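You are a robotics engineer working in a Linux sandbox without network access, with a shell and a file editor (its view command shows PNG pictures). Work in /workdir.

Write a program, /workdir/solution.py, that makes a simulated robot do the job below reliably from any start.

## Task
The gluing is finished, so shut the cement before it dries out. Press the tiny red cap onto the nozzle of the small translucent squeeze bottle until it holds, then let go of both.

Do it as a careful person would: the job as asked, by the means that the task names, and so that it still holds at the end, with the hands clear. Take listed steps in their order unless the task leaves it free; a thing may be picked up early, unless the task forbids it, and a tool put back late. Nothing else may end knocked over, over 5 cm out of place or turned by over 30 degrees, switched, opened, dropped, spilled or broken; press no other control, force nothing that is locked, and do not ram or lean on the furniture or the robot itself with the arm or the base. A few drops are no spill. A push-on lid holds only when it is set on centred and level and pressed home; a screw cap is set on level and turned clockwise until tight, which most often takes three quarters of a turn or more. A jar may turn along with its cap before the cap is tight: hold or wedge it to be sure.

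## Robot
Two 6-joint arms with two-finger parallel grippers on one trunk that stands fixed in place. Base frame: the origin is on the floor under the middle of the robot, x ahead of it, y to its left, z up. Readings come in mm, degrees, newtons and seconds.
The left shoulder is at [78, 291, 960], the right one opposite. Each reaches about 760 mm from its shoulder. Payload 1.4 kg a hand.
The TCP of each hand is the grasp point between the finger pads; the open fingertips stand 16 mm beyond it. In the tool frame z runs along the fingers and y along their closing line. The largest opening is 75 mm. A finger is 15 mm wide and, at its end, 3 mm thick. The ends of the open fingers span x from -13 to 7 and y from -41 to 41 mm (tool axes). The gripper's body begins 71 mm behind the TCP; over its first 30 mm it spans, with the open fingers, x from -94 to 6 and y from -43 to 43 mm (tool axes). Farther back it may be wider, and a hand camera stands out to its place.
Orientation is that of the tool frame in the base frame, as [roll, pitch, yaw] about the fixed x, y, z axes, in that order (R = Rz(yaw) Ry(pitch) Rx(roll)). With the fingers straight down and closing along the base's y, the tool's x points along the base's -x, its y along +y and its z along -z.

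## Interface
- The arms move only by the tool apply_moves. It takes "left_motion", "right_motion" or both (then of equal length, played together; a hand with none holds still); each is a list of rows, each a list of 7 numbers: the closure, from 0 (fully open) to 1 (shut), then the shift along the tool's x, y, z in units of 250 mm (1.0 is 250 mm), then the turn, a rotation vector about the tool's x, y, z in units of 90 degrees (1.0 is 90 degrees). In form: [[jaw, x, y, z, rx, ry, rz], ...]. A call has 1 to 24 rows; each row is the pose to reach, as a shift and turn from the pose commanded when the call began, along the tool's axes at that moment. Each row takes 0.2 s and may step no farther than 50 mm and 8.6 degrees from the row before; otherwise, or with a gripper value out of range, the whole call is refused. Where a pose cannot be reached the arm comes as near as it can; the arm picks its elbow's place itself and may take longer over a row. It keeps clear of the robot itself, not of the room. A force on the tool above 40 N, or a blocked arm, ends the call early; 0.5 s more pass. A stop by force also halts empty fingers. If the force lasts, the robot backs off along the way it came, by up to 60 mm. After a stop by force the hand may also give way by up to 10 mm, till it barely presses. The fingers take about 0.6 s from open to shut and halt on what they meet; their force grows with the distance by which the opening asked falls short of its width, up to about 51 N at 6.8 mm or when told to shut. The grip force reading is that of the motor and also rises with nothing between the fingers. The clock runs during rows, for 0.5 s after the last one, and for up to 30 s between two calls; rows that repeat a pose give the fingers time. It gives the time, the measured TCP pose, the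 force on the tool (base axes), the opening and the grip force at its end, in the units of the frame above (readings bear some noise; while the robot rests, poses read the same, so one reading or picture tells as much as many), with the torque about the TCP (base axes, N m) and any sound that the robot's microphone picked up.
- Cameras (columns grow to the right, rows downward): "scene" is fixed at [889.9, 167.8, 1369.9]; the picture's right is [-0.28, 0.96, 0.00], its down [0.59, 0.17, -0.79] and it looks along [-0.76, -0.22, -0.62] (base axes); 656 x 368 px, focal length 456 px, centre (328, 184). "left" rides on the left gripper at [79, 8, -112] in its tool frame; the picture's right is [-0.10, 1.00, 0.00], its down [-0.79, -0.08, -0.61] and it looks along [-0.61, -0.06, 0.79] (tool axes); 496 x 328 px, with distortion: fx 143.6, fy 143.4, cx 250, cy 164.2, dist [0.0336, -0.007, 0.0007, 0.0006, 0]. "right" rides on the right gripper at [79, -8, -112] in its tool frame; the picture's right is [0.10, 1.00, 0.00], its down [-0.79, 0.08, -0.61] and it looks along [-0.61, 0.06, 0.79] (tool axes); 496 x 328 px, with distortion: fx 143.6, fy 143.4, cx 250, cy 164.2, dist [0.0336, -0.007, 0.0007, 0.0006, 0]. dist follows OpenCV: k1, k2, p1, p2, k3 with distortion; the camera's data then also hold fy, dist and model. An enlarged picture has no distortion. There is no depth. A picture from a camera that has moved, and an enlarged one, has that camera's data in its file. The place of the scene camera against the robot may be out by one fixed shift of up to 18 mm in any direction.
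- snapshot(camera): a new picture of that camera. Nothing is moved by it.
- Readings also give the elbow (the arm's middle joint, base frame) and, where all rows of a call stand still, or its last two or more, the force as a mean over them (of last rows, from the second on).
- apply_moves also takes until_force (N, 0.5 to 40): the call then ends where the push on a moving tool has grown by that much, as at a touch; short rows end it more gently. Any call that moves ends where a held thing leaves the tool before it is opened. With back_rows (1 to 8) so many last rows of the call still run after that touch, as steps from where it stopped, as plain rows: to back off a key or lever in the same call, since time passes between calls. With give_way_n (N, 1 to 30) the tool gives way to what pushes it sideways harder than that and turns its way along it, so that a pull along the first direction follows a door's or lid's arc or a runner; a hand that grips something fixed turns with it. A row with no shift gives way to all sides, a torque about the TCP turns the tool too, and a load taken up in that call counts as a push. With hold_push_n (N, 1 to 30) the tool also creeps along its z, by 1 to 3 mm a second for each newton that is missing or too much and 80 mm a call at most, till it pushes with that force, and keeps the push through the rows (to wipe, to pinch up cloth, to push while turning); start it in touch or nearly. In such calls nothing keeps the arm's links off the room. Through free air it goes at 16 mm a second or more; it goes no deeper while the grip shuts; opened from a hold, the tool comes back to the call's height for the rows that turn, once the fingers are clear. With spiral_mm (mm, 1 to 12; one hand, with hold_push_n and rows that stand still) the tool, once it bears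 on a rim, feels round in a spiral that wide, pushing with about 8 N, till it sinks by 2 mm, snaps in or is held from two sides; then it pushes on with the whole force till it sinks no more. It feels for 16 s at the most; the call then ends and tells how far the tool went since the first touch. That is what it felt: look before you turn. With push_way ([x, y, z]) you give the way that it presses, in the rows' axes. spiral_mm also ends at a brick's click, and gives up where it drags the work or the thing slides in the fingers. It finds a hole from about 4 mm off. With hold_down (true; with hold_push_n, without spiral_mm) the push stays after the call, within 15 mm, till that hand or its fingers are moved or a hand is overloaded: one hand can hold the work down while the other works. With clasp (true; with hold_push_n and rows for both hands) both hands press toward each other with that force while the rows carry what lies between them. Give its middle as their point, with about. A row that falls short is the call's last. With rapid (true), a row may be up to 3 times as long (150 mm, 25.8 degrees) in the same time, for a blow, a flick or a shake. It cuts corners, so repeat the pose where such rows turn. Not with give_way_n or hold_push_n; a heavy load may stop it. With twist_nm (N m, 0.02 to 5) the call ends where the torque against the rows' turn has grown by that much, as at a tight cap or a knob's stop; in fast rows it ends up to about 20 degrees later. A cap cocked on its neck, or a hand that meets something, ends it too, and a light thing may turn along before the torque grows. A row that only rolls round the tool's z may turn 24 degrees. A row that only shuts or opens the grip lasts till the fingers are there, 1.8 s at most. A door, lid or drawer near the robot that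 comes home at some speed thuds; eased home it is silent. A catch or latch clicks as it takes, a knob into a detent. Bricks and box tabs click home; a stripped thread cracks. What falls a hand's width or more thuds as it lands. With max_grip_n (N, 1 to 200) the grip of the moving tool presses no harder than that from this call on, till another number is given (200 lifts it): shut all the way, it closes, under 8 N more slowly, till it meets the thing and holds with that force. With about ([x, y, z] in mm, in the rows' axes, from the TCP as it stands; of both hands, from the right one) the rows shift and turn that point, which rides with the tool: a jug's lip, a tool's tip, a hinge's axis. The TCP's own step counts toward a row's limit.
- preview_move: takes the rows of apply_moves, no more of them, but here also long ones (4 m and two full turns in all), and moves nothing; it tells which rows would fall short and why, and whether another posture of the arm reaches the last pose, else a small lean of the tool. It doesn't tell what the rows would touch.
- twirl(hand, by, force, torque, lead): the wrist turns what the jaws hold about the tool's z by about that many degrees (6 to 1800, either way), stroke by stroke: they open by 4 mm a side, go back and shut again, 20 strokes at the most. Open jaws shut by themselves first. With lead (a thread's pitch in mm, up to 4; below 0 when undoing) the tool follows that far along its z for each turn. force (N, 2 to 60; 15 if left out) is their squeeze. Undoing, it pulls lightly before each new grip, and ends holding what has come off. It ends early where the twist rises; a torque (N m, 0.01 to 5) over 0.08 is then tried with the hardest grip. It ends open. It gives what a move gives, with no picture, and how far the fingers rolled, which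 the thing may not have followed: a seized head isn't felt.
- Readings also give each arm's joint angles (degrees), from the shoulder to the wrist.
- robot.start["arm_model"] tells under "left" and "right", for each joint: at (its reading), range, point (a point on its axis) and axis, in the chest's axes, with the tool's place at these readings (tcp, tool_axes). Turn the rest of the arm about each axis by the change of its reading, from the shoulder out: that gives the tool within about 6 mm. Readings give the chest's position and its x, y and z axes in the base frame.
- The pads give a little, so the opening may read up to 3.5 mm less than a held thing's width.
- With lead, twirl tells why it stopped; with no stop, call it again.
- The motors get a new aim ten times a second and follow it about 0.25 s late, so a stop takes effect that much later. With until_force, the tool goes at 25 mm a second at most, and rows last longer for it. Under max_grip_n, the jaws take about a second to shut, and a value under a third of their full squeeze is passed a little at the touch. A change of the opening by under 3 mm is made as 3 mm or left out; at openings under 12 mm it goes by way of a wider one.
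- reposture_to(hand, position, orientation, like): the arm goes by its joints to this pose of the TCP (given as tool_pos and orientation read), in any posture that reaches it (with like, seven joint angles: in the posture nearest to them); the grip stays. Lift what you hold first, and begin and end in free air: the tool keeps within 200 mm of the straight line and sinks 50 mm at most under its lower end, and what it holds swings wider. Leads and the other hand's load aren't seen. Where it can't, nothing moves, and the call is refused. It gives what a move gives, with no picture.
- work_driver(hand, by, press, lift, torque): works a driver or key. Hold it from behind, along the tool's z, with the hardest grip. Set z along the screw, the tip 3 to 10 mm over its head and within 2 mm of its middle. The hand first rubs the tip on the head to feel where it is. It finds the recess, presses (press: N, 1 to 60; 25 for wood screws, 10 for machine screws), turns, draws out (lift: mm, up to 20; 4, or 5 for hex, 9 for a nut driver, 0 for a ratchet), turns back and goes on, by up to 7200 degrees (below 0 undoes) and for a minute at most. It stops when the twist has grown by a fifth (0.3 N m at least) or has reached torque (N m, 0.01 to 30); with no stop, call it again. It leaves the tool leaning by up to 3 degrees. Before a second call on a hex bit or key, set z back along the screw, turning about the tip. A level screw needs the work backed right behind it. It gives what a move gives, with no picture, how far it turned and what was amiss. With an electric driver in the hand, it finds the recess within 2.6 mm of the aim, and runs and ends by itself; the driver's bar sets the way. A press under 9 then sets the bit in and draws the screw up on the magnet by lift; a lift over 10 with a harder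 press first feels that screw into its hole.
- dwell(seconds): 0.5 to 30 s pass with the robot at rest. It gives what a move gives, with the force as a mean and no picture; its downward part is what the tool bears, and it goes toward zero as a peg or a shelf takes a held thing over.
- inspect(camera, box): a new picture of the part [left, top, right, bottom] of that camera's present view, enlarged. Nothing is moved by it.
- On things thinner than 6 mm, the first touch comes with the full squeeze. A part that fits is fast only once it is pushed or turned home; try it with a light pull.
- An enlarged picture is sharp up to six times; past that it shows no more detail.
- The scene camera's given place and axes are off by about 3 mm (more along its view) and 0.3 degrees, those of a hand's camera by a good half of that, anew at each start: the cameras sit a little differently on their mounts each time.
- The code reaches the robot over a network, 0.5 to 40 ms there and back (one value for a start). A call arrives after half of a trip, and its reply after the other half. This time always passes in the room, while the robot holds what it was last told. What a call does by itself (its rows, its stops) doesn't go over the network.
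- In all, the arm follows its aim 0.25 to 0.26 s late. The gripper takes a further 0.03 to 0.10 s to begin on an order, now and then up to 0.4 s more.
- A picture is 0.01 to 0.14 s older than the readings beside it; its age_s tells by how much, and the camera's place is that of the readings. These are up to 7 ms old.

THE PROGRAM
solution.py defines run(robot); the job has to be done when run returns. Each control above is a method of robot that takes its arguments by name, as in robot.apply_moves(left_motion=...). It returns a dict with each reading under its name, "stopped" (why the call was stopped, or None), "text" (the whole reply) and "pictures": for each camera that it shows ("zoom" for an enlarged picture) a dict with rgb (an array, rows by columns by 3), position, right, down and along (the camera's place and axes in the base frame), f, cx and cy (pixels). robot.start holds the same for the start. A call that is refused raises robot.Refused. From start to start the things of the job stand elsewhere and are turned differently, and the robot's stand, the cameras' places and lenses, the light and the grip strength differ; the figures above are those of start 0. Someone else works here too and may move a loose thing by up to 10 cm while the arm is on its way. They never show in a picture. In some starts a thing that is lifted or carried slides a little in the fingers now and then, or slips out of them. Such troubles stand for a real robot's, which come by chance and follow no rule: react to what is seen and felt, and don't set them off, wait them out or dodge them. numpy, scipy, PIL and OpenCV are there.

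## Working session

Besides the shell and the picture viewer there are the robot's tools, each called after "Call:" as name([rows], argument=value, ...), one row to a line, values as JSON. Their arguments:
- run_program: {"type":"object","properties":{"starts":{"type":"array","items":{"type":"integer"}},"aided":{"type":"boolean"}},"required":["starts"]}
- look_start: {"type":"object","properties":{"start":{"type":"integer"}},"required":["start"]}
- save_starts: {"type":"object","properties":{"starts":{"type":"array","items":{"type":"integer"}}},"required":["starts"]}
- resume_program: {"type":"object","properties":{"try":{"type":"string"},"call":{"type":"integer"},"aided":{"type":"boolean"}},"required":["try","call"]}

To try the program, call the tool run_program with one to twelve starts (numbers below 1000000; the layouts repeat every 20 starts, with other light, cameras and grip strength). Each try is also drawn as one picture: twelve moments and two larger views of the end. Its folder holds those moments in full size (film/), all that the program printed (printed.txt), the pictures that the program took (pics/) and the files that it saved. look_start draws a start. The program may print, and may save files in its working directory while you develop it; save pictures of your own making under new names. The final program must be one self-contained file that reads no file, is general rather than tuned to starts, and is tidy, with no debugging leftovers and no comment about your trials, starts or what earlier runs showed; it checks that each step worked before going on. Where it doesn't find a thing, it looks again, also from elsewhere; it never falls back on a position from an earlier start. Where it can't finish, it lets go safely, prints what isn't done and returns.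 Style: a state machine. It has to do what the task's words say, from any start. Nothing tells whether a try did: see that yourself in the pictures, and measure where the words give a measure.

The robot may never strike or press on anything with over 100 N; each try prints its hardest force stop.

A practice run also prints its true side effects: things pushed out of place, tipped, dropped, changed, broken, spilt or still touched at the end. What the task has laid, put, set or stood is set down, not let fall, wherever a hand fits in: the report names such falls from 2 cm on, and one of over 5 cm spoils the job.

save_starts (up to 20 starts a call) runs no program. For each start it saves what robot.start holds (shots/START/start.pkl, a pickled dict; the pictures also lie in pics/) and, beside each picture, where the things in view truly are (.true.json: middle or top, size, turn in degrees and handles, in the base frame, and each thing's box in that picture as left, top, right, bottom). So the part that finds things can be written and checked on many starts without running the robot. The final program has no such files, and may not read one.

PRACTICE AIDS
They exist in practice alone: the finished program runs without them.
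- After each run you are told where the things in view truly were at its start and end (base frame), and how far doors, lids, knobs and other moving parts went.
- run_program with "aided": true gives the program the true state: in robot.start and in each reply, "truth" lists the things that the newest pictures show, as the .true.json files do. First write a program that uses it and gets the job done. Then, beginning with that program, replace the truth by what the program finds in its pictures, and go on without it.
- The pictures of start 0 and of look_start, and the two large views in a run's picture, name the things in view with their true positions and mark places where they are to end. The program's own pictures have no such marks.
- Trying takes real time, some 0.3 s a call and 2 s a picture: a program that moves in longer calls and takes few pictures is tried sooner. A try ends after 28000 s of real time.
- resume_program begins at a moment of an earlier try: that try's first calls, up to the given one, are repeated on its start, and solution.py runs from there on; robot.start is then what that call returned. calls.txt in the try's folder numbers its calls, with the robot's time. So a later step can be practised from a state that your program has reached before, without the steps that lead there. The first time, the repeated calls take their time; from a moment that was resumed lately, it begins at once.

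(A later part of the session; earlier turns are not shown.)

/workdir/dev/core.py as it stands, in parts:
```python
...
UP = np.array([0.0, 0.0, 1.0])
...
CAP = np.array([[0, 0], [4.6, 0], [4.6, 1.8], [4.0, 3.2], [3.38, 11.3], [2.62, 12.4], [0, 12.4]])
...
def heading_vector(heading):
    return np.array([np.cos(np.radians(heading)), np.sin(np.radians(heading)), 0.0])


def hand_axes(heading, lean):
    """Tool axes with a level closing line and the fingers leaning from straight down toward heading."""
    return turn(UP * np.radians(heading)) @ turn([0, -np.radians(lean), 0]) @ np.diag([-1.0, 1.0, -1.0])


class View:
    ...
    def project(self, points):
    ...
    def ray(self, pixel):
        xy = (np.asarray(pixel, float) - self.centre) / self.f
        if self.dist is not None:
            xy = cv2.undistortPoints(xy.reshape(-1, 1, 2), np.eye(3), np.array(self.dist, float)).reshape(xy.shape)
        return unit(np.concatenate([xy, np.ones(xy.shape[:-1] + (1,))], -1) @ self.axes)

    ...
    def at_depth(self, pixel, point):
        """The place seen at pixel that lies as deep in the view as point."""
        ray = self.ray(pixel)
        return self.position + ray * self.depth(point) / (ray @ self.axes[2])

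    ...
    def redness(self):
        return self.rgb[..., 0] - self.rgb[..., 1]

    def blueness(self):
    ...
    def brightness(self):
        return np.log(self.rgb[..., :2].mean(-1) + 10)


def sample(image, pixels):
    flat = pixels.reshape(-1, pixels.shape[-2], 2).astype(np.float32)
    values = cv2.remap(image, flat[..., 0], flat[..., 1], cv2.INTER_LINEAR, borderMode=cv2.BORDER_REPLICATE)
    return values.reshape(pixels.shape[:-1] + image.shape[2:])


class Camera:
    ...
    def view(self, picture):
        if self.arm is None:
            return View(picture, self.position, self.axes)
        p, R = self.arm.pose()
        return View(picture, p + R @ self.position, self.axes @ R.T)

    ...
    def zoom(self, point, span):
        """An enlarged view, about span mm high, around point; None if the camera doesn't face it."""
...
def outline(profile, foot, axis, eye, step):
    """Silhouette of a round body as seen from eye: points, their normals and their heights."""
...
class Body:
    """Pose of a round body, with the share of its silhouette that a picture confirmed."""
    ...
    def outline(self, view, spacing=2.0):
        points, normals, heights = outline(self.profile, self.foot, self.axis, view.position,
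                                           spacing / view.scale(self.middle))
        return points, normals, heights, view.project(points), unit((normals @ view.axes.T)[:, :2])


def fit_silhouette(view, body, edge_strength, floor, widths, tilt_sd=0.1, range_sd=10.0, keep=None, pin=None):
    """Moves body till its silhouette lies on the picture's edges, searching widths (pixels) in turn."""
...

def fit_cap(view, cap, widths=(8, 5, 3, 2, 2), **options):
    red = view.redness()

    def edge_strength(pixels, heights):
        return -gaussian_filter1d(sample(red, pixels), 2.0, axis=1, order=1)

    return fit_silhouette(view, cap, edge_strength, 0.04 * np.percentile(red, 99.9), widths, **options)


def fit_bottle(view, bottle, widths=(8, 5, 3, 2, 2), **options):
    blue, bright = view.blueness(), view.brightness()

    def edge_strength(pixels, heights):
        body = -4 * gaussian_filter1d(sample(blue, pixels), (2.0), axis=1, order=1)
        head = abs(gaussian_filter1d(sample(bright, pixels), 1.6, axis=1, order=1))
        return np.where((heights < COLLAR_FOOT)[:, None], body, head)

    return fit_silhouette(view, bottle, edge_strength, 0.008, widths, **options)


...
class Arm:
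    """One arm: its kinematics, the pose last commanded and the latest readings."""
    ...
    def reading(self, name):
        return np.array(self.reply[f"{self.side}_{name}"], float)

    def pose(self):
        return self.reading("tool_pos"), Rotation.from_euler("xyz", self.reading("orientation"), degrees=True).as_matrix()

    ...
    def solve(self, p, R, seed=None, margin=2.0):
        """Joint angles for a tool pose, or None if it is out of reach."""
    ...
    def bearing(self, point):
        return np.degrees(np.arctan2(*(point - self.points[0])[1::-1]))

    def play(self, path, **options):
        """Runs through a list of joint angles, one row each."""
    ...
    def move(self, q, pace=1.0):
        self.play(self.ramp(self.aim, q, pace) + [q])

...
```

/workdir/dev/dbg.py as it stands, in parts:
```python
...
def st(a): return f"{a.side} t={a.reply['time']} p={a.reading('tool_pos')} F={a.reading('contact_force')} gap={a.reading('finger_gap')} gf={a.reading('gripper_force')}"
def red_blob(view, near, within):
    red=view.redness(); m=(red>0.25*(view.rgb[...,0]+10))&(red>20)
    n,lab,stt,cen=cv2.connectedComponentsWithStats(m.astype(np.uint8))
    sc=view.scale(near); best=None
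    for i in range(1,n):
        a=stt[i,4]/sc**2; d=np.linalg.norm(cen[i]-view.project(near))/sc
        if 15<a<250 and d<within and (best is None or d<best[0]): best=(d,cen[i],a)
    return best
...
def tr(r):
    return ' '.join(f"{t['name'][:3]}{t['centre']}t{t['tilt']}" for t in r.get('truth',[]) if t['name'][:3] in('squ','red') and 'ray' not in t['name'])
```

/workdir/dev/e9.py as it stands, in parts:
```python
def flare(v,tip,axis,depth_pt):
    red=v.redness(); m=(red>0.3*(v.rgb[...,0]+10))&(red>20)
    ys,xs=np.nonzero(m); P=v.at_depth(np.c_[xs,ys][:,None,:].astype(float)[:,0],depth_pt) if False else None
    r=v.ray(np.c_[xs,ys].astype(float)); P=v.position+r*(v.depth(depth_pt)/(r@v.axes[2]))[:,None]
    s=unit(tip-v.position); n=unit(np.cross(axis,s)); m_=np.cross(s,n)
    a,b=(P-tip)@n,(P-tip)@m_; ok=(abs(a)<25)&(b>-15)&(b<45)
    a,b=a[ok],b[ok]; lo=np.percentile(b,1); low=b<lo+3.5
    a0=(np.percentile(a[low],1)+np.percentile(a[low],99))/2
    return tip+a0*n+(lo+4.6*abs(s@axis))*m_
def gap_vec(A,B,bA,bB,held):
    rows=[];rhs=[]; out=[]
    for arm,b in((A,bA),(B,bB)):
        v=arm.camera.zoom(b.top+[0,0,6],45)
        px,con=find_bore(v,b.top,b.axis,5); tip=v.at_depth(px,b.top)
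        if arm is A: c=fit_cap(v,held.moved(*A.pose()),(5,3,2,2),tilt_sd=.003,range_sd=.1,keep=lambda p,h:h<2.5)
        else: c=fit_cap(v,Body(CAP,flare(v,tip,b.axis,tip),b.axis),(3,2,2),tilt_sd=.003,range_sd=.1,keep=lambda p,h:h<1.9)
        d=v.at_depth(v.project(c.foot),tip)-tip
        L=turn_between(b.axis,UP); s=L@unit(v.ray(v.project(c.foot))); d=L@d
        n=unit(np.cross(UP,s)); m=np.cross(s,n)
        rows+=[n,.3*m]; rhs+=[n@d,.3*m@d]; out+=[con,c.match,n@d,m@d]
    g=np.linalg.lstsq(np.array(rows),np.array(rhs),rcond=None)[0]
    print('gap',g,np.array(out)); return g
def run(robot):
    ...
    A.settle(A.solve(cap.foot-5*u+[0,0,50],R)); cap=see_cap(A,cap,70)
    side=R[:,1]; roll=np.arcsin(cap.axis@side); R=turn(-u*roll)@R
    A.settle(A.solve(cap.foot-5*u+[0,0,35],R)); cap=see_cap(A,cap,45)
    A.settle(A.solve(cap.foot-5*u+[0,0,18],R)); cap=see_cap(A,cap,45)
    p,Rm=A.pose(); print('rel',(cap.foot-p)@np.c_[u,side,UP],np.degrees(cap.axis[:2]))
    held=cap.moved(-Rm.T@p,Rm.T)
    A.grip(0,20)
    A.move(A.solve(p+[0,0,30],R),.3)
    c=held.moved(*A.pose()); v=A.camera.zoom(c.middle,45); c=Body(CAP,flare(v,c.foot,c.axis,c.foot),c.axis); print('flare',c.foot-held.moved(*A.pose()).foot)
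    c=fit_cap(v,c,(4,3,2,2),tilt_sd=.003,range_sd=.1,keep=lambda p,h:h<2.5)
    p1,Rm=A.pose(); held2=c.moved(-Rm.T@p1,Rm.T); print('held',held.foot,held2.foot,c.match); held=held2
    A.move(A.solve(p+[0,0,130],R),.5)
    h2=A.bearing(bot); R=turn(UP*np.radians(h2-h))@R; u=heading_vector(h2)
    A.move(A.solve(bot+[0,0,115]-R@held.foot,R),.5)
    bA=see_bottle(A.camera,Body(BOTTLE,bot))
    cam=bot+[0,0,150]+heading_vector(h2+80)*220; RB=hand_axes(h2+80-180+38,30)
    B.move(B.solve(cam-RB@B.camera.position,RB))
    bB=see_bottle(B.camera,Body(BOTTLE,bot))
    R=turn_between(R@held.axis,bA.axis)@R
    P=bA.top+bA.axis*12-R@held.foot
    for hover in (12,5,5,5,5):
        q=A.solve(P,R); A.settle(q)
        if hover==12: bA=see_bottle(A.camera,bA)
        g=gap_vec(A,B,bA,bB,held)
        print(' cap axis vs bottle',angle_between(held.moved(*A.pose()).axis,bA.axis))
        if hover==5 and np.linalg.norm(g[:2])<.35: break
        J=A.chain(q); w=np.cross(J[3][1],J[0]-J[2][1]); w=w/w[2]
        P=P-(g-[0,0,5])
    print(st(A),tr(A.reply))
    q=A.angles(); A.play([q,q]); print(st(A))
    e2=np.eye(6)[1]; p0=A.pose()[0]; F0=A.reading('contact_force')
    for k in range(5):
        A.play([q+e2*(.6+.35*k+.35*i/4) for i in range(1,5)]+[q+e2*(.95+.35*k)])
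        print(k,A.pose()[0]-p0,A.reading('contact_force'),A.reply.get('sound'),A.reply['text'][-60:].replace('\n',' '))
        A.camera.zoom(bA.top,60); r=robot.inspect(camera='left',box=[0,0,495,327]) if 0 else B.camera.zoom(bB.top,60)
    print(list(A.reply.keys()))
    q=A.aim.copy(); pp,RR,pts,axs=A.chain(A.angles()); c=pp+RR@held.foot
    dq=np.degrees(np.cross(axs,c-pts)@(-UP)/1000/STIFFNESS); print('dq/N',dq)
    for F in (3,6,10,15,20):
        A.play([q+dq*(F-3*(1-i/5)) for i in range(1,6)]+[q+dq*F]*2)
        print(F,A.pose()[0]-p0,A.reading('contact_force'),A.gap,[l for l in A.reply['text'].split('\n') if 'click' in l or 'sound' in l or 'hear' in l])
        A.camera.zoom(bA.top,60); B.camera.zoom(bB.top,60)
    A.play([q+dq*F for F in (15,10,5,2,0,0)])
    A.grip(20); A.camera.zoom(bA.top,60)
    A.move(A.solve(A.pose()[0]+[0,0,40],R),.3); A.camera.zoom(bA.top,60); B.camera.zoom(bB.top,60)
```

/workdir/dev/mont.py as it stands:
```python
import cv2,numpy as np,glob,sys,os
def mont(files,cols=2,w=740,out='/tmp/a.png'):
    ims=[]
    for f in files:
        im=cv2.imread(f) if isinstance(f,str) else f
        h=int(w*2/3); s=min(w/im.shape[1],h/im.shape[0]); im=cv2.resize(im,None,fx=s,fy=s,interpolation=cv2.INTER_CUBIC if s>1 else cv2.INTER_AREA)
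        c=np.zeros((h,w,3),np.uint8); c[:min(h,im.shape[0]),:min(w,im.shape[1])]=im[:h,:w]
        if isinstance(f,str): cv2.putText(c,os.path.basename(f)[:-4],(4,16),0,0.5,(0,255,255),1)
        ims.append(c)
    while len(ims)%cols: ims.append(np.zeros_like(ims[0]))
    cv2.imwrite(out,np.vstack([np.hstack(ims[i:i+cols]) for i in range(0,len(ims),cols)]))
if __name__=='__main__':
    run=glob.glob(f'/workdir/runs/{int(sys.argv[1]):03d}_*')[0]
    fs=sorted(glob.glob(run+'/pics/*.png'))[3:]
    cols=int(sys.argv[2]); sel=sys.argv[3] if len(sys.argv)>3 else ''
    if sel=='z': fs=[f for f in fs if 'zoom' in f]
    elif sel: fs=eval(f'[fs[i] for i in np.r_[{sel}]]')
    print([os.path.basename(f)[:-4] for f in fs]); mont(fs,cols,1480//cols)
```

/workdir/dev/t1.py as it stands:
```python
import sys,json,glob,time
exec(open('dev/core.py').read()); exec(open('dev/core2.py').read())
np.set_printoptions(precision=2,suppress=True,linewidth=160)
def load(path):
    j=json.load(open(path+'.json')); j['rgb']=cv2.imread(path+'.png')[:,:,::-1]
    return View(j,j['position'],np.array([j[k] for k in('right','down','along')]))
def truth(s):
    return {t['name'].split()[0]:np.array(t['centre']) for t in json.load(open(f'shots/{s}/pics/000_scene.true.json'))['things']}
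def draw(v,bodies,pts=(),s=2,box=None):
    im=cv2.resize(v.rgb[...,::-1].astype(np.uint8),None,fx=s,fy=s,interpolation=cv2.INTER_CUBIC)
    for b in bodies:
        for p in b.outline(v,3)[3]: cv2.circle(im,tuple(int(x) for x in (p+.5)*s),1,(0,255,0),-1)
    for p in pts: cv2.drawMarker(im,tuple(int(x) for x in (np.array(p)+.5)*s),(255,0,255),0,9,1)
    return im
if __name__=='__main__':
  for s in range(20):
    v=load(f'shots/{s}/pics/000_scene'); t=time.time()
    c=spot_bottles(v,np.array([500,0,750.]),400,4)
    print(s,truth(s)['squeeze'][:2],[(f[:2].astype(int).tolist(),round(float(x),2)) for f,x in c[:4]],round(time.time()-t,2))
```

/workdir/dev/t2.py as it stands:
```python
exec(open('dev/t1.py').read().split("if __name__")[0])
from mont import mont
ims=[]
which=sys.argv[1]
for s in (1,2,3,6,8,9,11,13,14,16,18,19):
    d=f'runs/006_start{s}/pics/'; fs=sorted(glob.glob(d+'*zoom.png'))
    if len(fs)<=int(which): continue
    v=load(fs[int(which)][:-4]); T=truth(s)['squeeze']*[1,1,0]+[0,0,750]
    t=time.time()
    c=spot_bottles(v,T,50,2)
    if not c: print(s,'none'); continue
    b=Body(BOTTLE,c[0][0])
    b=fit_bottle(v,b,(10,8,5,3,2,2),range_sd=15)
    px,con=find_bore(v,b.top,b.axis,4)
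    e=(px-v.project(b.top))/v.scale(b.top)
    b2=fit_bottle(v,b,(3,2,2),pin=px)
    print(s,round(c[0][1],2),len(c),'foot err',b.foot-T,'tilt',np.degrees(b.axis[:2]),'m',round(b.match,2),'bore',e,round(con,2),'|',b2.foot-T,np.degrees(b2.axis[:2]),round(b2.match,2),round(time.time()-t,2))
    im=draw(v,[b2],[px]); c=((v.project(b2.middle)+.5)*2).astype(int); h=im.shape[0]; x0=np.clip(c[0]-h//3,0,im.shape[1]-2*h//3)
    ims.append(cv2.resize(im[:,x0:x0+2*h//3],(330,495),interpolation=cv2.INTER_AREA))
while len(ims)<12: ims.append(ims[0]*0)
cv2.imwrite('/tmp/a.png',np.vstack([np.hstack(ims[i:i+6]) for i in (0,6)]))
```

View /tmp/a.png

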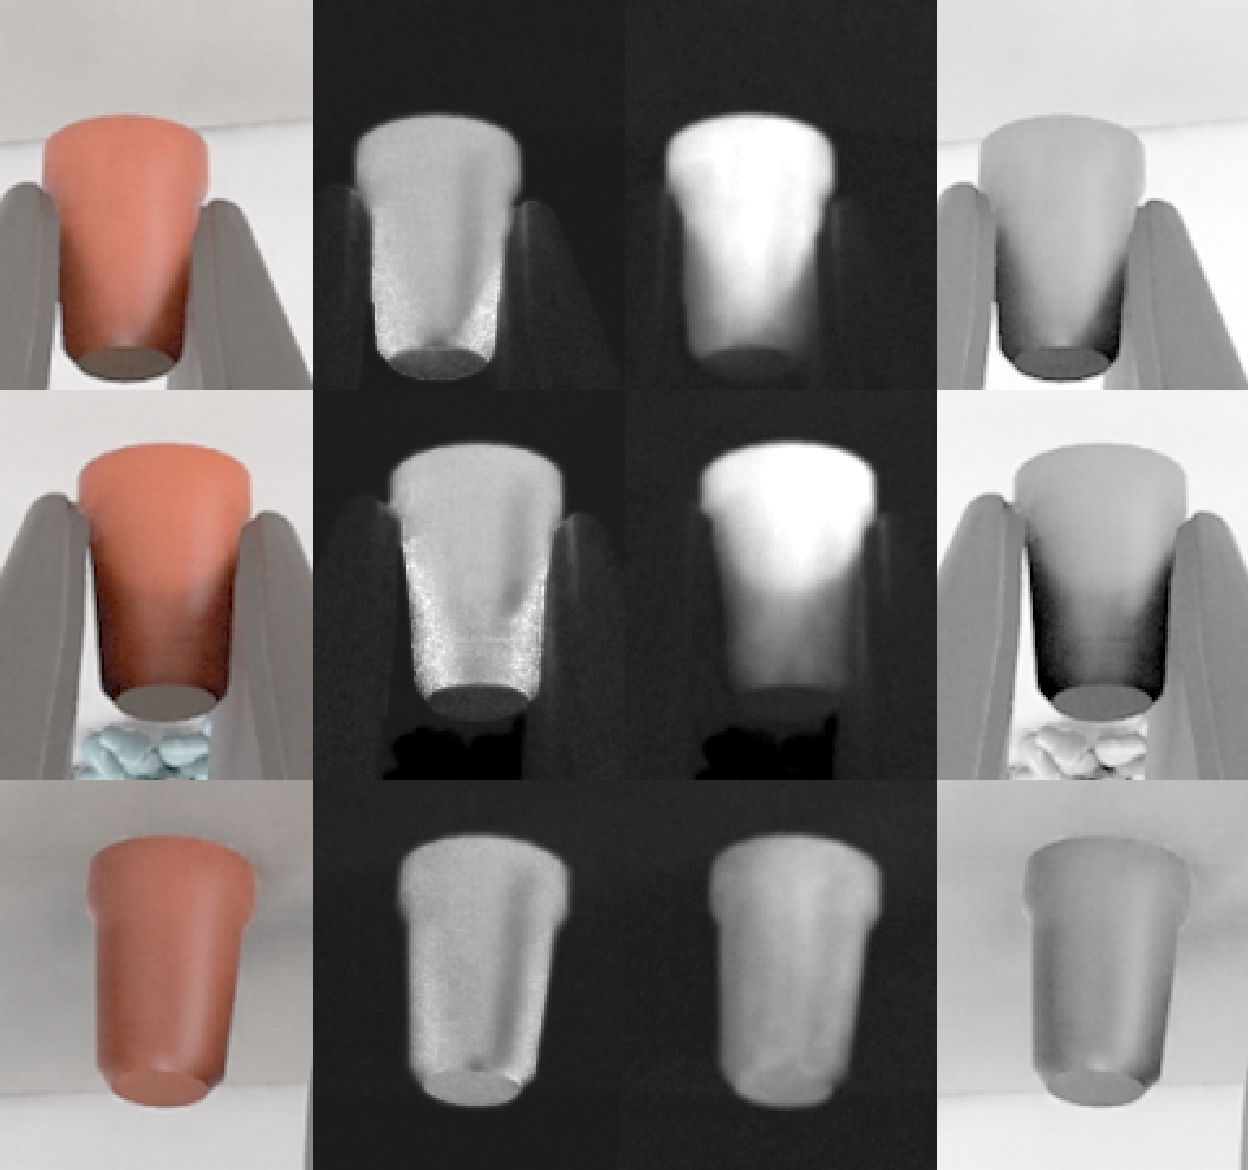

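```bash
cd /workdir; python3 - <<'EOF'
s=open('dev/core.py').read()
s=s.replace('''        return self.rgb[..., 0] - self.rgb[..., 1]
''','''        return np.log((self.rgb[..., 0] + 10) / (self.rgb[..., 1] + 10))
''')
s=s.replace('''    red = view.redness()

    def edge_strength(pixels, heights):
        return -gaussian_filter1d(sample(red, pixels), 2.0, axis=1, order=1)

    return fit_silhouette(view, cap, edge_strength, 0.04 * np.percentile(red, 99.9), widths, **options)
''','''    red, bright = view.redness(), view.brightness()

    def edge_strength(pixels, heights):
        colour = -gaussian_filter1d(sample(red, pixels), 2.0, axis=1, order=1)
        shade = gaussian_filter1d(sample(bright, pixels), 2.0, axis=1, order=1)
        return colour + np.where((heights > 11.5)[:, None], abs(shade), 0)

    return fit_silhouette(view, cap, edge_strength, 0.03, widths, **options)
''')
open('dev/core.py','w').write(s)
s=open('dev/dbg.py').read()
s=s.replace("red=view.redness(); m=(red>0.25*(view.rgb[...,0]+10))&(red>20)","m=cv2.GaussianBlur(view.redness(),(0,0),.8)>.5")
open('dev/dbg.py','w').write(s)
s=open('dev/e9.py').read()
s=s.replace("red=v.redness(); m=(red>0.3*(v.rgb[...,0]+10))&(red>20)","m=cv2.GaussianBlur(v.redness(),(0,0),.8)>.55")
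s=s.replace("c=fit_cap(v,c,(4,3,2,2),tilt_sd=.003,range_sd=.1,keep=lambda p,h:h<2.5)","c=fit_cap(v,c,(8,6,4,3,2,2),tilt_sd=.1,range_sd=.2)")
s=s.replace("(5,3,2,2),tilt_sd=.003,range_sd=.1,keep=lambda p,h:h<2.5)","(5,3,2,2),tilt_sd=.02,range_sd=.1)")
s=s.replace("print('held',held.foot,held2.foot,c.match)","print('held',held.foot,held2.foot,held.axis,held2.axis,c.match)")
open('dev/e9.py','w').write(s)
EOF
cat dev/core.py dev/core2.py dev/dbg.py dev/e9.py > solution.py
cat > dev/t3.py <<'EOF'
exec(open('dev/t1.py').read().split("if __name__")[0])
exec(open('dev/dbg.py').read()); exec(open('dev/e9.py').read())
ims=[]
for f in ('011_start1/pics/013_zoom','010_start1/pics/020_zoom','010_start1/pics/012_zoom'):
    v=load('runs/'+f)
    d,c,a=red_blob(v,v.position+v.axes[2]*140,200); P=v.position+v.ray(c)*150
    c=Body(CAP,flare(v,P,UP,P))
    for rs in (10,.2):
      c2=fit_cap(v,c,(8,6,4,3,2,2),tilt_sd=.1,range_sd=rs); print(c.foot,c2.foot,np.linalg.norm(c2.foot-v.position),np.degrees(c2.axis[:2]),c2.match)
    ims.append(draw(v,[c2],s=3)[240:740,550:950])
cv2.imwrite('/tmp/a.png',np.hstack(ims))
EOF
python3 dev/t3.py
```

```text
[574.43 -48.48 772.39] [577.05 -47.14 770.61] 153.4872470753848 [-1.34  3.98] 0.75
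[574.43 -48.48 772.39] [574.53 -48.61 772.28] 150.1262240305969 [-3.03  4.52] 0.6988636363636364
[409.83 -24.57 861.45] [411.96 -22.83 859.89] 153.20565167291554 [-2.67  3.48] 0.7288135593220338
[409.83 -24.57 861.45] [409.94 -24.71 861.38] 150.0757360101674 [-4.14  4.  ] 0.6235955056179775
[576.2  -46.03 751.49] [578.5  -44.81 750.06] 153.03574110310367 [-1.06  0.98] 0.877906976744186
[576.2  -46.03 751.49] [576.59 -45.83 751.32] 150.53997558713354 [-3.38 -0.54] 0.9662921348314607
```

View /tmp/a.png

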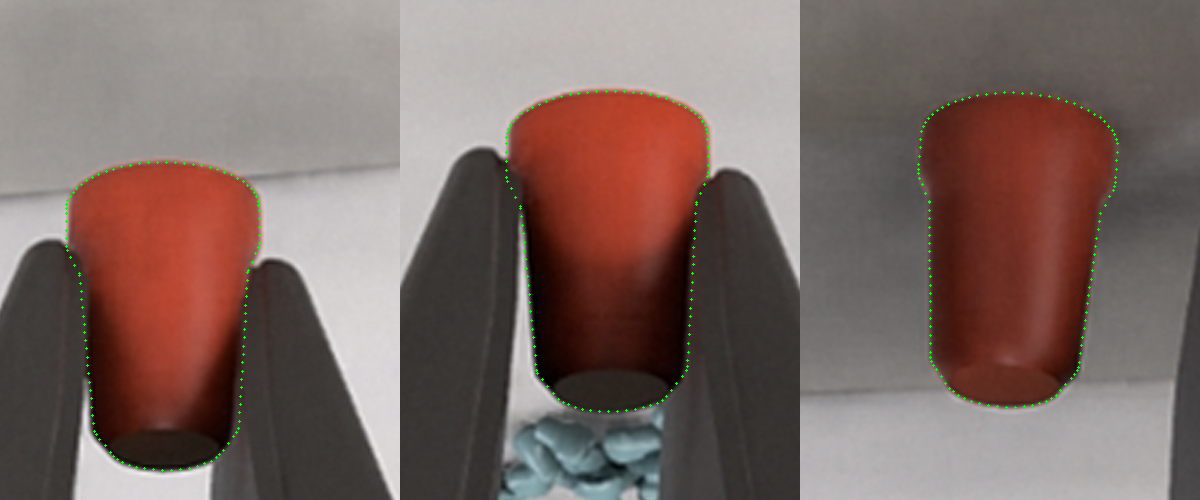

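Call:
run_program(starts=[1], aided=true)

```text
start 1: the program ran to its end; ended at 57 s after 69 calls; force stops 0; side effects: none; picture: runs/012_start1/film.png
truly, at the start (base frame, mm): squeeze bottle of plastic cement middle [409.0, -22.0, 791.0], turned 127.0 degrees; red cap of the cement bottle middle [573.0, -49.0, 756.0], turned -45.0 degrees; square yellow-rimmed tray middle [469.0, 346.0, 760.0], turned -42.0 degrees
truly, at the end (base frame, mm): squeeze bottle of plastic cement middle [409.0, -22.0, 791.0], turned 127.0 degrees; red cap of the cement bottle middle [333.0, -80.0, 756.0], turned -41.0 degrees; square yellow-rimmed tray middle [469.0, 346.0, 760.0], turned -42.0 degrees; clear cement dish middle [762.0, 66.0, 753.0], turned -45.0 degrees
rel [  3.66  -0.06 -20.93] [-1.46  0.92]
flare [ 1.22 -0.4   1.63]
held [ 9.18  0.5  19.16] [ 7.73 -0.43 18.52] [-0.57 -0.   -0.82] [-0.56 -0.03 -0.83] 0.8275862068965517
bottle right [415.46 -17.87 751.8 ] [-2.25 -0.22] 0.89 0.47
bottle left [400.93 -10.88 737.59] [ 2.4 -0.8] 0.98 0.24
bottle right [416.31 -19.61 751.88] [-2.52 -0.46] 0.91 0.34
gap [14.85 14.32  3.86] [ 0.41  0.79  1.13  9.93  0.39  0.35 20.52  5.53]
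 cap axis vs bottle 0.4003363986730538
gap [15.37 13.16 -0.16] [ 0.17  0.73  0.16  2.61  0.42  0.37 20.44  5.45]
 cap axis vs bottle 0.46986949748838297
gap [13.24 16.02 -0.22] [ 0.11  0.81  3.62  1.53  0.49  0.37 20.4   5.4 ]
 cap axis vs bottle 0.6023422514532903
gap [19.74  6.87 -4.71] [ 0.24  0.8  -7.45 -3.73  0.51  0.37 20.48  5.34]
 cap axis vs bottle 0.42772670491165976
gap [10.24 19.86 -2.46] [ 0.13  0.81  8.67 -4.17  0.5   0.37 20.32  5.29]
 cap axis vs bottle 0.5067559475345352
right t=34.4 p=[344.  -71.2 885.2] F=[-3.9 -2.3 -0.4] gap=7.0 gf=17.8 squ[409.0, -22.0, 791.0]t0 red[342.0, -73.0, 872.0]t2
right t=35.5 p=[343.8 -71.  885.4] F=[-0.5 -0.1 -0.3] gap=7.0 gf=19.3
0 [-0.2 -0.1 -2.9] [-2.  -1.4  1. ] None st axes: [[1.0, 0.0, 0.0], [0.0, 1.0, 0.0], [0.0, 0.0, 1.0]]
1 [-0.5 -0.1 -5.2] [0.1 0.  0.6] None st axes: [[1.0, 0.0, 0.0], [0.0, 1.0, 0.0], [0.0, 0.0, 1.0]]
2 [-1.1 -0.1 -5.8] [-1.3 -1.2  1.8] None st axes: [[1.0, 0.0, 0.0], [0.0, 1.0, 0.0], [0.0, 0.0, 1.0]]
3 [ -2.8  -1.7 -10.3] [-2.2 -1.9  1.1] None st axes: [[1.0, 0.0, 0.0], [0.0, 1.0, 0.0], [0.0, 0.0, 1.0]]
4 [ -3.6  -1.9 -12.9] [-1.4 -1.4  1.2] None st axes: [[1.0, 0.0, 0.0], [0.0, 1.0, 0.0], [0.0, 0.0, 1.0]]
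['stopped', 'text', 'time', 'left_tool_pos', 'left_orientation', 'left_contact_force', 'left_wrist_torque', 'left_finger_gap', 'left_gripper_force', 'left_joint angles', 'left_elbow', 'right_tool_pos', 'right_orientation', 'right_contact_force', 'right_wrist_torque', 'right_finger_gap', 'right_gripper_force', 'right_joint angles', 'right_elbow', "right joints allow a turn about the tool's z of", 'chest position', 'chest axes', 'truth', 'pictures']
dq/N [ 0.    0.25  0.23  0.57 -0.05  0.02]
3 [-10.8  -8.  -21.6] [-1.   0.1  0.1] 0 []
6 [-19.6 -14.6 -30.7] [-0.6  0.8  1.6] 0 []
10 [-33.6 -26.1 -43.6] [-0.5  0.   1.8] 0 []
15 [-51.8 -41.3 -57.5] [-1.7 -2.   1.1] 0 []
20 [-68.  -54.1 -68.6] [ 0.3 -0.3  2.1] 0 []
```

```bash
cd /workdir; python3 dev/mont.py 12 3 4:13
```

```text
['017_zoom', '019_zoom', '021_zoom', '022_zoom', '023_zoom', '026_zoom', '027_zoom', '029_zoom', '030_zoom']
```

View /tmp/a.png

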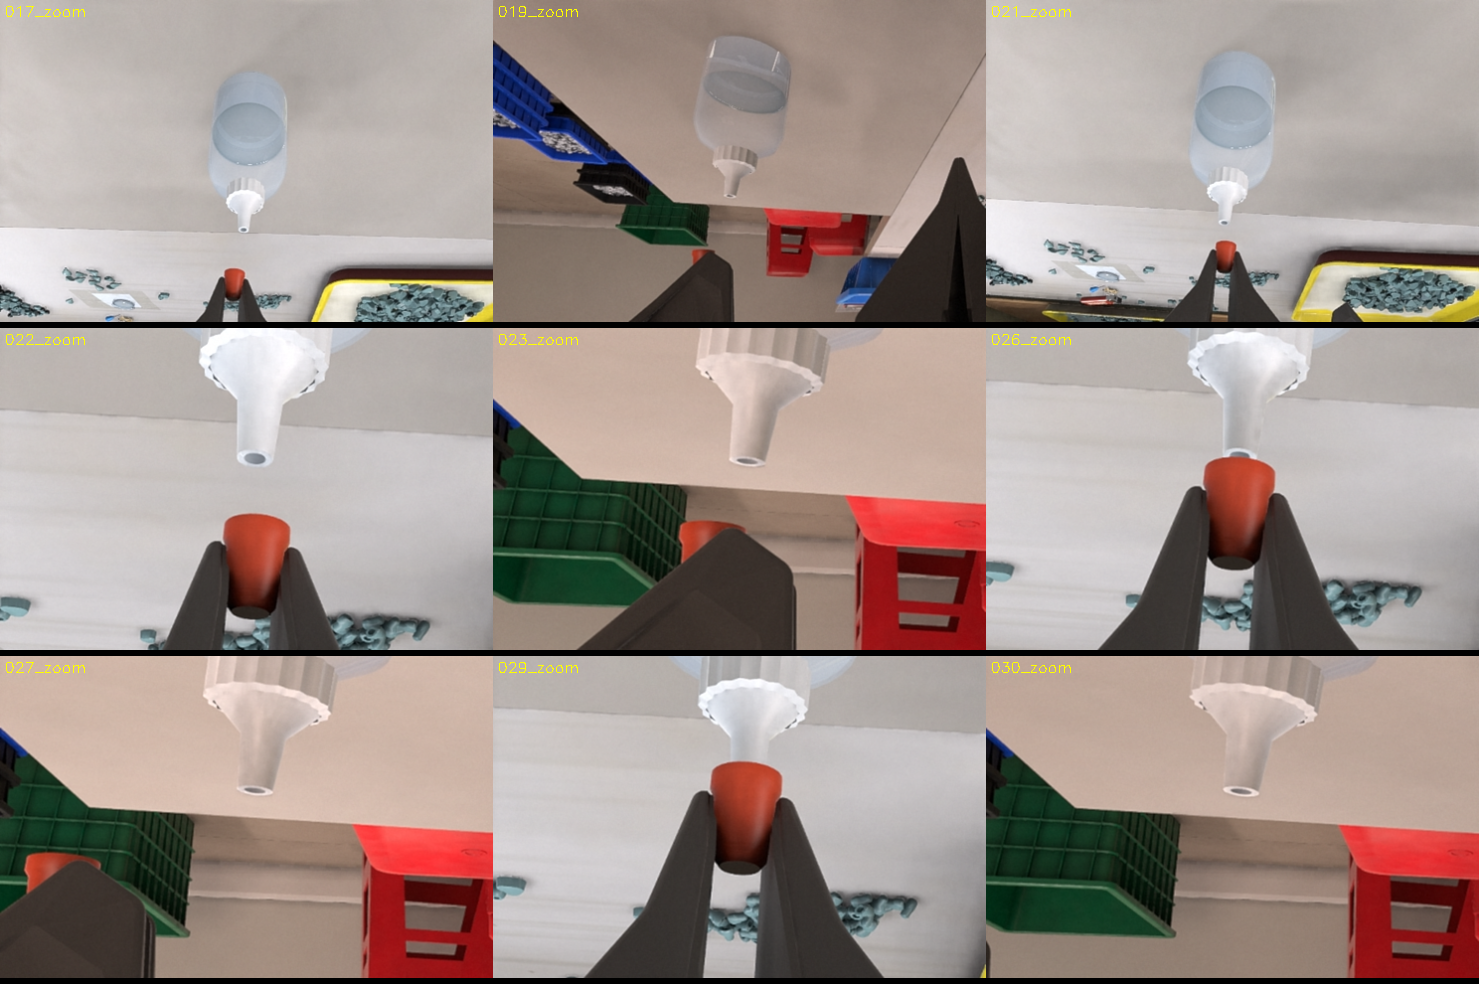

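```bash
cd /workdir
cat >> dev/core2.py <<'EOF'


def spot_cap(view, cap, within, keep=None):
    """The cap shifted across the view, by up to within mm, to where its outline best encloses red."""
    points, _, heights, pixels, across = cap.outline(view, spacing=3.0)
    use = slice(None) if keep is None else keep(points, heights)
    scale = view.scale(cap.middle)
    red = cv2.GaussianBlur(view.redness(), (0, 0), 0.8)
    ticks = np.arange(-within * scale, within * scale + 0.1, max(1.0, within * scale / 40))
    shifts = np.stack(np.meshgrid(ticks, ticks), -1).reshape(-1, 1, 2)
    step = max(1.2, 0.35 * scale, 1.2 * (ticks[1] - ticks[0])) * across[use]
    inner, outer = (sample(red, pixels[use] + shifts + s * step) for s in (-1, 1))
    score = (np.clip((inner - outer) / 0.5, 0, 1) * (inner > 0.4) - np.clip((outer - 0.45) / 0.3, 0, 1)).mean(1)
    pixel = view.project(cap.middle) + shifts[score.argmax(), 0]
    return Body(CAP, cap.foot + view.at_depth(pixel, cap.middle) - cap.middle, cap.axis, score.max())
EOF
cat > dev/t3.py <<'EOF'
exec(open('dev/t1.py').read().split("if __name__")[0])
ims=[]
for f,px in (('012_start1/pics/023_zoom',(235,190)),('012_start1/pics/027_zoom',(70,215)),('012_start1/pics/019_zoom',(220,245)),('010_start1/pics/025_zoom',(200,215))):
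    v=load('runs/'+f)
    P=v.position+v.ray(px)*232
    keep=lambda p,h:h<7
    t=time.time();c=spot_cap(v,Body(CAP,P),7,keep)
    c2=fit_cap(v,c,(2,2),tilt_sd=.01,range_sd=.2,keep=keep); print(c.match,c.foot,c2.foot,np.degrees(c2.axis[:2]),c2.match,time.time()-t)
    q=(v.project(c.middle)*4).astype(int); ims.append(cv2.getRectSubPix(draw(v,[c2],s=4),(400,400),tuple(map(float,q))))
    print([v.rgb[y,x] for x,y in ((205,205),(420,190),(400,250))])
cv2.imwrite('/tmp/a.png',np.hstack(ims))
EOF
python3 dev/t3.py
```

```text
0.602311 [407.69 -24.3  828.42] [407.53 -24.44 828.59] [0.11 0.03] 0.3488372093023256 0.030915260314941406
[array([183.,  71.,  50.], dtype=float32), array([241.,  63.,  64.], dtype=float32), array([148.,  17.,  19.], dtype=float32)]
0.7303123 [388.91 -33.86 832.57] [388.83 -33.94 832.71] [0.13 0.06] 0.45555555555555555 0.02448248863220215
[array([109.,  93.,  83.], dtype=float32), array([251.,  68.,  67.], dtype=float32), array([154.,  20.,  22.], dtype=float32)]
0.57465124 [407.67 -31.39 844.55] [407.68 -31.39 844.58] [0.04 0.03] 0.7407407407407407 0.006815433502197266
[array([70., 66., 54.], dtype=float32), array([195., 176., 169.], dtype=float32), array([224., 202., 193.], dtype=float32)]
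0.4665439 [398.2   -9.76 854.22] [398.55  -9.65 854.04] [-0.02  0.02] 0.5581395348837209 0.00784754753112793
[array([134., 118., 105.], dtype=float32), array([40., 35., 30.], dtype=float32), array([40., 35., 31.], dtype=float32)]
```

View /tmp/a.png

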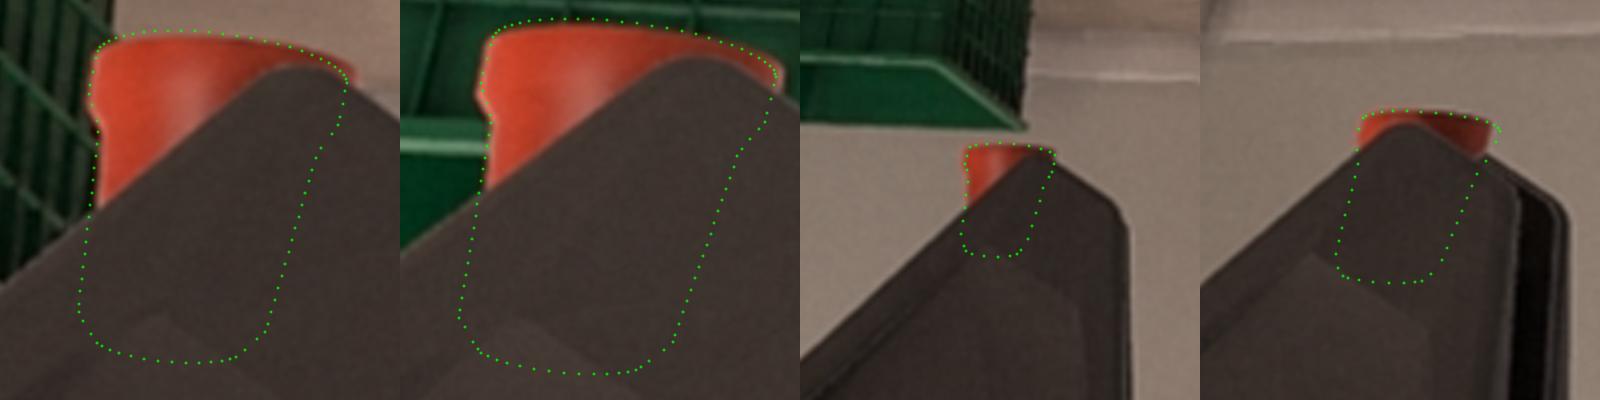

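```bash
cd /workdir; python3 - <<'EOF'
s=open('dev/core.py').read()
a=s.index('def fit_cap'); b=s.index('def fit_bottle')
s=s[:a]+'''def fit_cap(view, cap, widths=(8, 5, 3, 2, 2), shaded=False, **options):
    """Fits the cap's silhouette. Between the fingers it is shaded, and there its hue tells more than its colour."""
    colour, hue, bright = view.rgb[..., 0] - view.rgb[..., 1], view.redness(), view.brightness()
    full = max(np.percentile(sample(colour, view.project(cap.outline(view)[0] * 0.6 + cap.middle * 0.4)), 90), 20)

    def edge_strength(pixels, heights):
        slopes = [gaussian_filter1d(sample(a, pixels), 2.0, axis=1, order=1) for a in (colour / full, hue, bright)]
        heights = heights[:, None] * shaded
        return np.where(heights < 3, -slopes[0], -slopes[1]) + np.where(heights > 11.5, abs(slopes[2]), 0)

    return fit_silhouette(view, cap, edge_strength, 0.03, widths, **options)


'''+s[b:]
open('dev/core.py','w').write(s)
s=open('dev/e9.py').read()
s=s.replace("c=Body(CAP,flare(v,c.foot,c.axis,c.foot),c.axis)","c=spot_cap(v,c,6)")
s=s.replace("(8,6,4,3,2,2),tilt_sd=.1,range_sd=.2)","(8,6,4,3,2,2),shaded=True,tilt_sd=.1,range_sd=.2)")
s=s.replace("(5,3,2,2),tilt_sd=.02,range_sd=.1)","(5,3,2,2),shaded=True,tilt_sd=.02,range_sd=.1)")
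s=s.replace("Body(CAP,flare(v,tip,b.axis,tip),b.axis),(3,2,2),tilt_sd=.003,range_sd=.1,keep=lambda p,h:h<1.9)","spot_cap(v,Body(CAP,tip+hover*b.axis,b.axis),8,lambda p,h:h<7),(2,2),tilt_sd=.01,range_sd=.1,keep=lambda p,h:h<7)")
s=s.replace("def gap_vec(A,B,bA,bB,held)","def gap_vec(A,B,bA,bB,held,hover)").replace("g=gap_vec(A,B,bA,bB,held)","g=gap_vec(A,B,bA,bB,held,hover)")
s=s.replace("v=arm.camera.zoom(b.top+[0,0,6],45)","v=arm.camera.zoom(b.top+[0,0,4],45)")
s=s.replace("    print(st(A),tr(A.reply))\n","    print(st(A),tr(A.reply))\n    assert np.linalg.norm(g[:2])<.8\n")
s=s.replace(",A.reply.get('sound'),A.reply['text'][-60:].replace('\\n',' '))",",snd(A.reply))").replace("A.gap,[l for l in A.reply['text'].split('\\n') if 'click' in l or 'sound' in l or 'hear' in l])","A.reading('finger_gap'),snd(A.reply))")
s=s.replace("    print(list(A.reply.keys()))\n","")
open('dev/e9.py','w').write(s)
open('dev/dbg.py','a').write('''def snd(r):
    return [l for l in r['text'].split('\\n') if not l.startswith(('left','right','chest','time','truth'))]
''')
EOF
cat dev/core.py dev/core2.py dev/dbg.py dev/e9.py > solution.py; python3 dev/t3.py | grep -v array
```

```text
0.602311 [407.69 -24.3  828.42] [407.66 -24.41 828.69] [0.19 0.09] 0.5581395348837209 0.03441047668457031
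0.7303123 [388.91 -33.86 832.57] [388.94 -33.91 832.76] [0.11 0.06] 0.5111111111111111 0.022277116775512695
0.57465124 [407.67 -31.39 844.55] [407.53 -31.46 844.52] [0.01 0.02] 0.5925925925925926 0.0075397491455078125
0.4665439 [398.2   -9.76 854.22] [397.99  -9.74 853.94] [0.04 0.01] 0.5348837209302325 0.008718013763427734
```

Call:
run_program(starts=[1], aided=true)

```text
start 1: the program ran to its end; ended at 57 s after 69 calls; force stops 0; side effects: none; picture: runs/013_start1/film.png
truly, at the start (base frame, mm): squeeze bottle of plastic cement middle [409.0, -22.0, 791.0], turned 127.0 degrees; red cap of the cement bottle middle [573.0, -49.0, 756.0], turned -45.0 degrees; square yellow-rimmed tray middle [469.0, 346.0, 760.0], turned -42.0 degrees
truly, at the end (base frame, mm): squeeze bottle of plastic cement middle [410.0, -21.0, 791.0], turned 127.0 degrees; red cap of the cement bottle middle [410.0, -21.0, 834.0], turned -32.0 degrees; square yellow-rimmed tray middle [469.0, 346.0, 760.0], turned -42.0 degrees; clear cement dish middle [762.0, 66.0, 753.0], turned -45.0 degrees
rel [  3.78   0.5  -21.37] [-1.37  0.91]
flare [ 0.54 -1.29 -0.47]
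held [ 9.26  1.01 19.61] [ 9.5  -0.46 19.84] [-0.57  0.   -0.82] [-0.57 -0.01 -0.82] 0.7848837209302325
bottle right [415.51 -18.04 751.87] [-2.38 -0.33] 0.84 0.45
bottle left [400.98 -10.52 737.65] [ 2.54 -0.78] 0.94 0.21
bottle right [416.72 -19.48 751.67] [-2.53 -0.43] 0.91 0.44
gap [-1.97 -0.6  13.52] [ 0.46  0.78  0.85 11.18  0.42  0.83 -2.02 12.86]
 cap axis vs bottle 0.1119438556085921
gap [-0.76 -1.14  4.68] [ 0.25  0.77 -0.36  3.47  0.25  0.8  -1.21  4.72]
 cap axis vs bottle 0.2236501465102716
gap [ 0.44 -0.14  5.29] [ 0.3   0.74 -0.39  4.74  0.28  0.79  0.32  5.21]
 cap axis vs bottle 0.24353701308294085
gap [0.66 0.01 6.16] [ 0.33  0.74 -0.42  5.65  0.33  0.8   0.58  6.03]
 cap axis vs bottle 0.04098207176122774
gap [-0.21  0.4   3.4 ] [0.11 0.74 0.43 3.2  0.19 0.8  0.   2.96]
 cap axis vs bottle 0.42303408324734165
right t=33.9 p=[409.5 -19.3 857.6] F=[-3.8 -1.4 -0.5] gap=6.2 gf=45.5 squ[409.0, -22.0, 791.0]t0 red[408.0, -21.0, 843.0]t2
right t=35.0 p=[409.3 -19.  858.1] F=[-0.2  0.2  0.9] gap=6.2 gf=45.0
0 [-0.4 -0.8 -4. ] [-2.3 -2.   0.7] []
1 [-0.4 -0.6 -4.3] [-3.4 -2.6  0.9] []
2 [-0.8 -0.6 -7.5] [-1.3 -0.2  0.8] []
3 [-0.3 -0.1 -7.8] [-0.4 -1.2  1.6] []
4 [ 0.   0.7 -8. ] [-2.7 -2.6  1.6] []
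dq/N [ 0.    0.31  0.23  0.64 -0.04  0.01]
3 [ 0.5  0.4 -8.7] [0.1 0.1 6.6] 6.2 []
6 [-0.4  0.3 -9.4] [-2.9 -2.2  8.2] 6.2 []
10 [ -0.8  -0.3 -11.3] [ 1.1  0.3 12.4] 6.2 ['heard: snap']
15 [ -2.5  -1.1 -12.9] [ 0.5  0.3 16.7] 6.2 []
20 [ -4.6  -2.6 -16. ] [-1.3 -2.1 21.2] 6.2 []
```

```bash
cd /workdir; ls runs/013_start1/pics/*.png | wc -l; python3 dev/mont.py 13 5 15:40
```

```text
43
['036_zoom', '037_zoom', '040_zoom', '041_zoom', '043_zoom', '044_zoom', '047_zoom', '048_zoom', '050_zoom', '051_zoom', '053_zoom', '054_zoom', '057_zoom', '058_zoom', '060_zoom', '061_zoom', '063_zoom', '064_zoom', '067_zoom', '068_zoom', '070_zoom', '071_zoom', '074_zoom', '077_zoom', '078_zoom']
```

View /tmp/a.png

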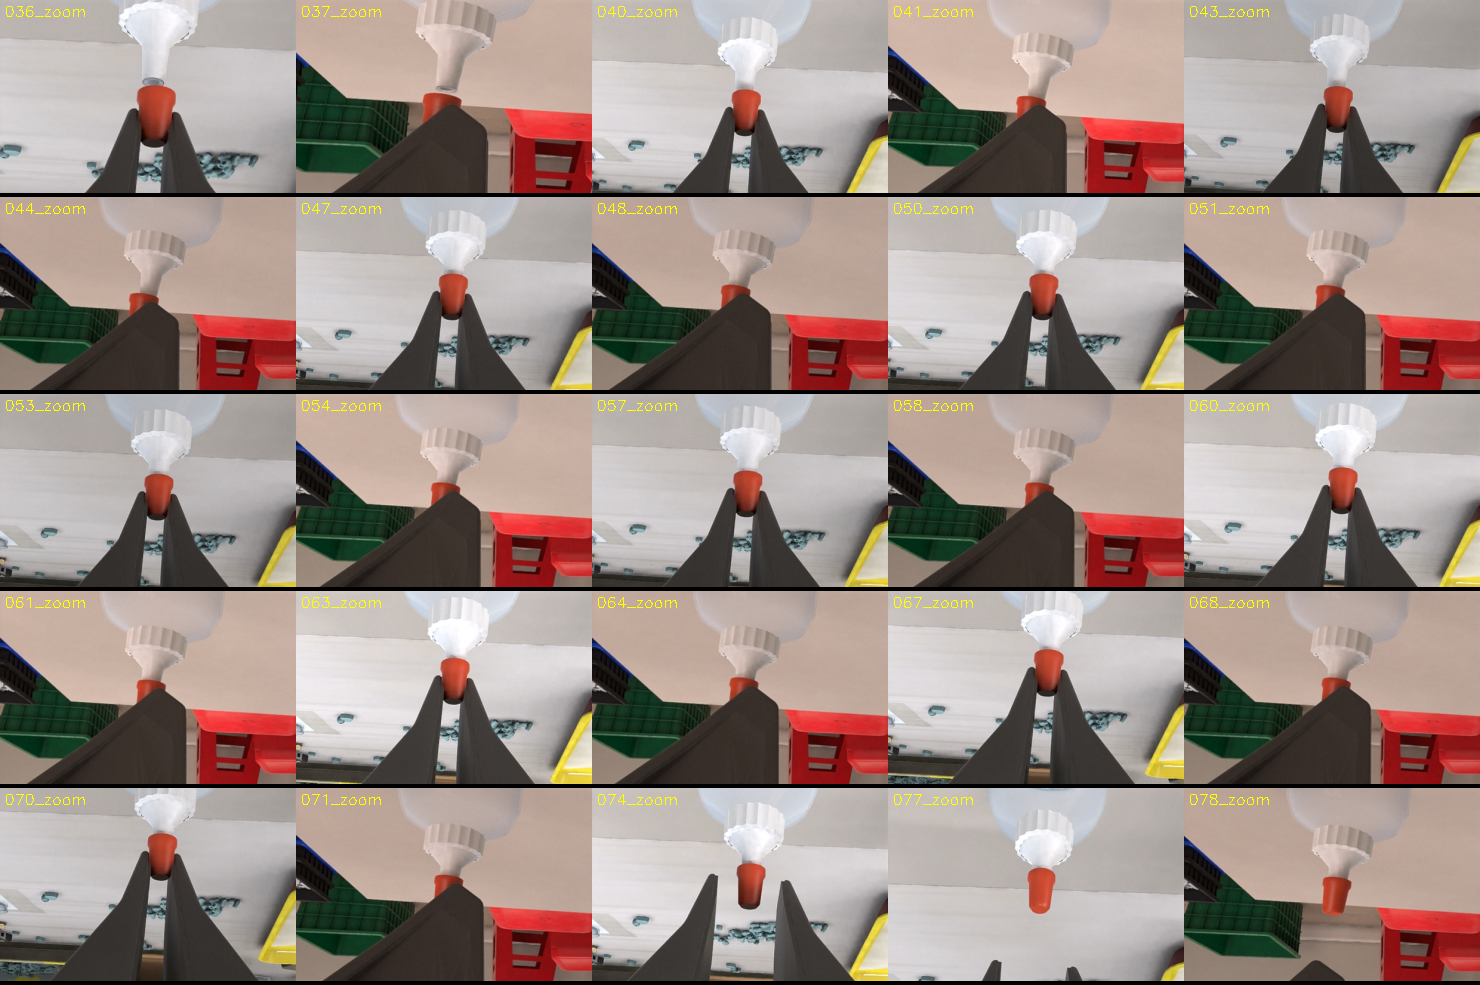

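```bash
cd /workdir
cat > dev/e10.py <<'EOF'
def run(robot):
    A=Arm(robot,'right'); B=Arm(robot,'left')
    B.gap=0; B.move(B.solve(np.array([260,300,1000.]),hand_axes(0,0)))
    P=np.array([560,-60,750.]); h=A.bearing(P); u=heading_vector(h); A.gap=10
    A.move(A.solve(P+[0,0,130],hand_axes(h,45)))
    cam=P-70*u+[0,0,170]+heading_vector(h+90)*260; RB=hand_axes(h+90-180+38,35)
    B.move(B.solve(cam-RB@B.camera.position,RB))
    v=B.camera.zoom(P-70*u+[0,0,170],300); p,R=A.pose()
    pickle.dump((v.__dict__,p,R),open('side.pkl','wb'))
    B.move(B.solve(np.array([260,300,1000.]),hand_axes(0,0)))
    for lean in (35,50,56,62,70):
        R=hand_axes(h,lean)
        z0=max(35,35+79*np.sin(np.radians(lean))-112*np.cos(np.radians(lean))+25)
        A.move(A.solve(P+[0,0,z0+20],R),.5); A.move(A.solve(P+[0,0,z0],R),.2)
        log=[]
        for z in np.arange(z0-4,0,-4):
            A.play([A.solve(P+[0,0,z+2],R),A.solve(P+[0,0,z],R)]+[A.solve(P+[0,0,z],R)]*2)
            p,Rm=A.pose(); F=A.reading('contact_force'); log.append((int(z),round(p[2]-750,1),F[2].item()))
            if F[2]>6: break
        print(lean,np.degrees(np.arccos(-Rm[2,2])).round(1),[tuple(map(float,l)) for l in log[-5:]],A.reading('wrist_torque'))
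        A.camera.zoom(p,80)
        A.move(A.solve(P+[0,0,z0+20],R),.5)
EOF
cat dev/core.py dev/core2.py dev/dbg.py dev/e10.py > solution.py
```

```text
(no output)
```

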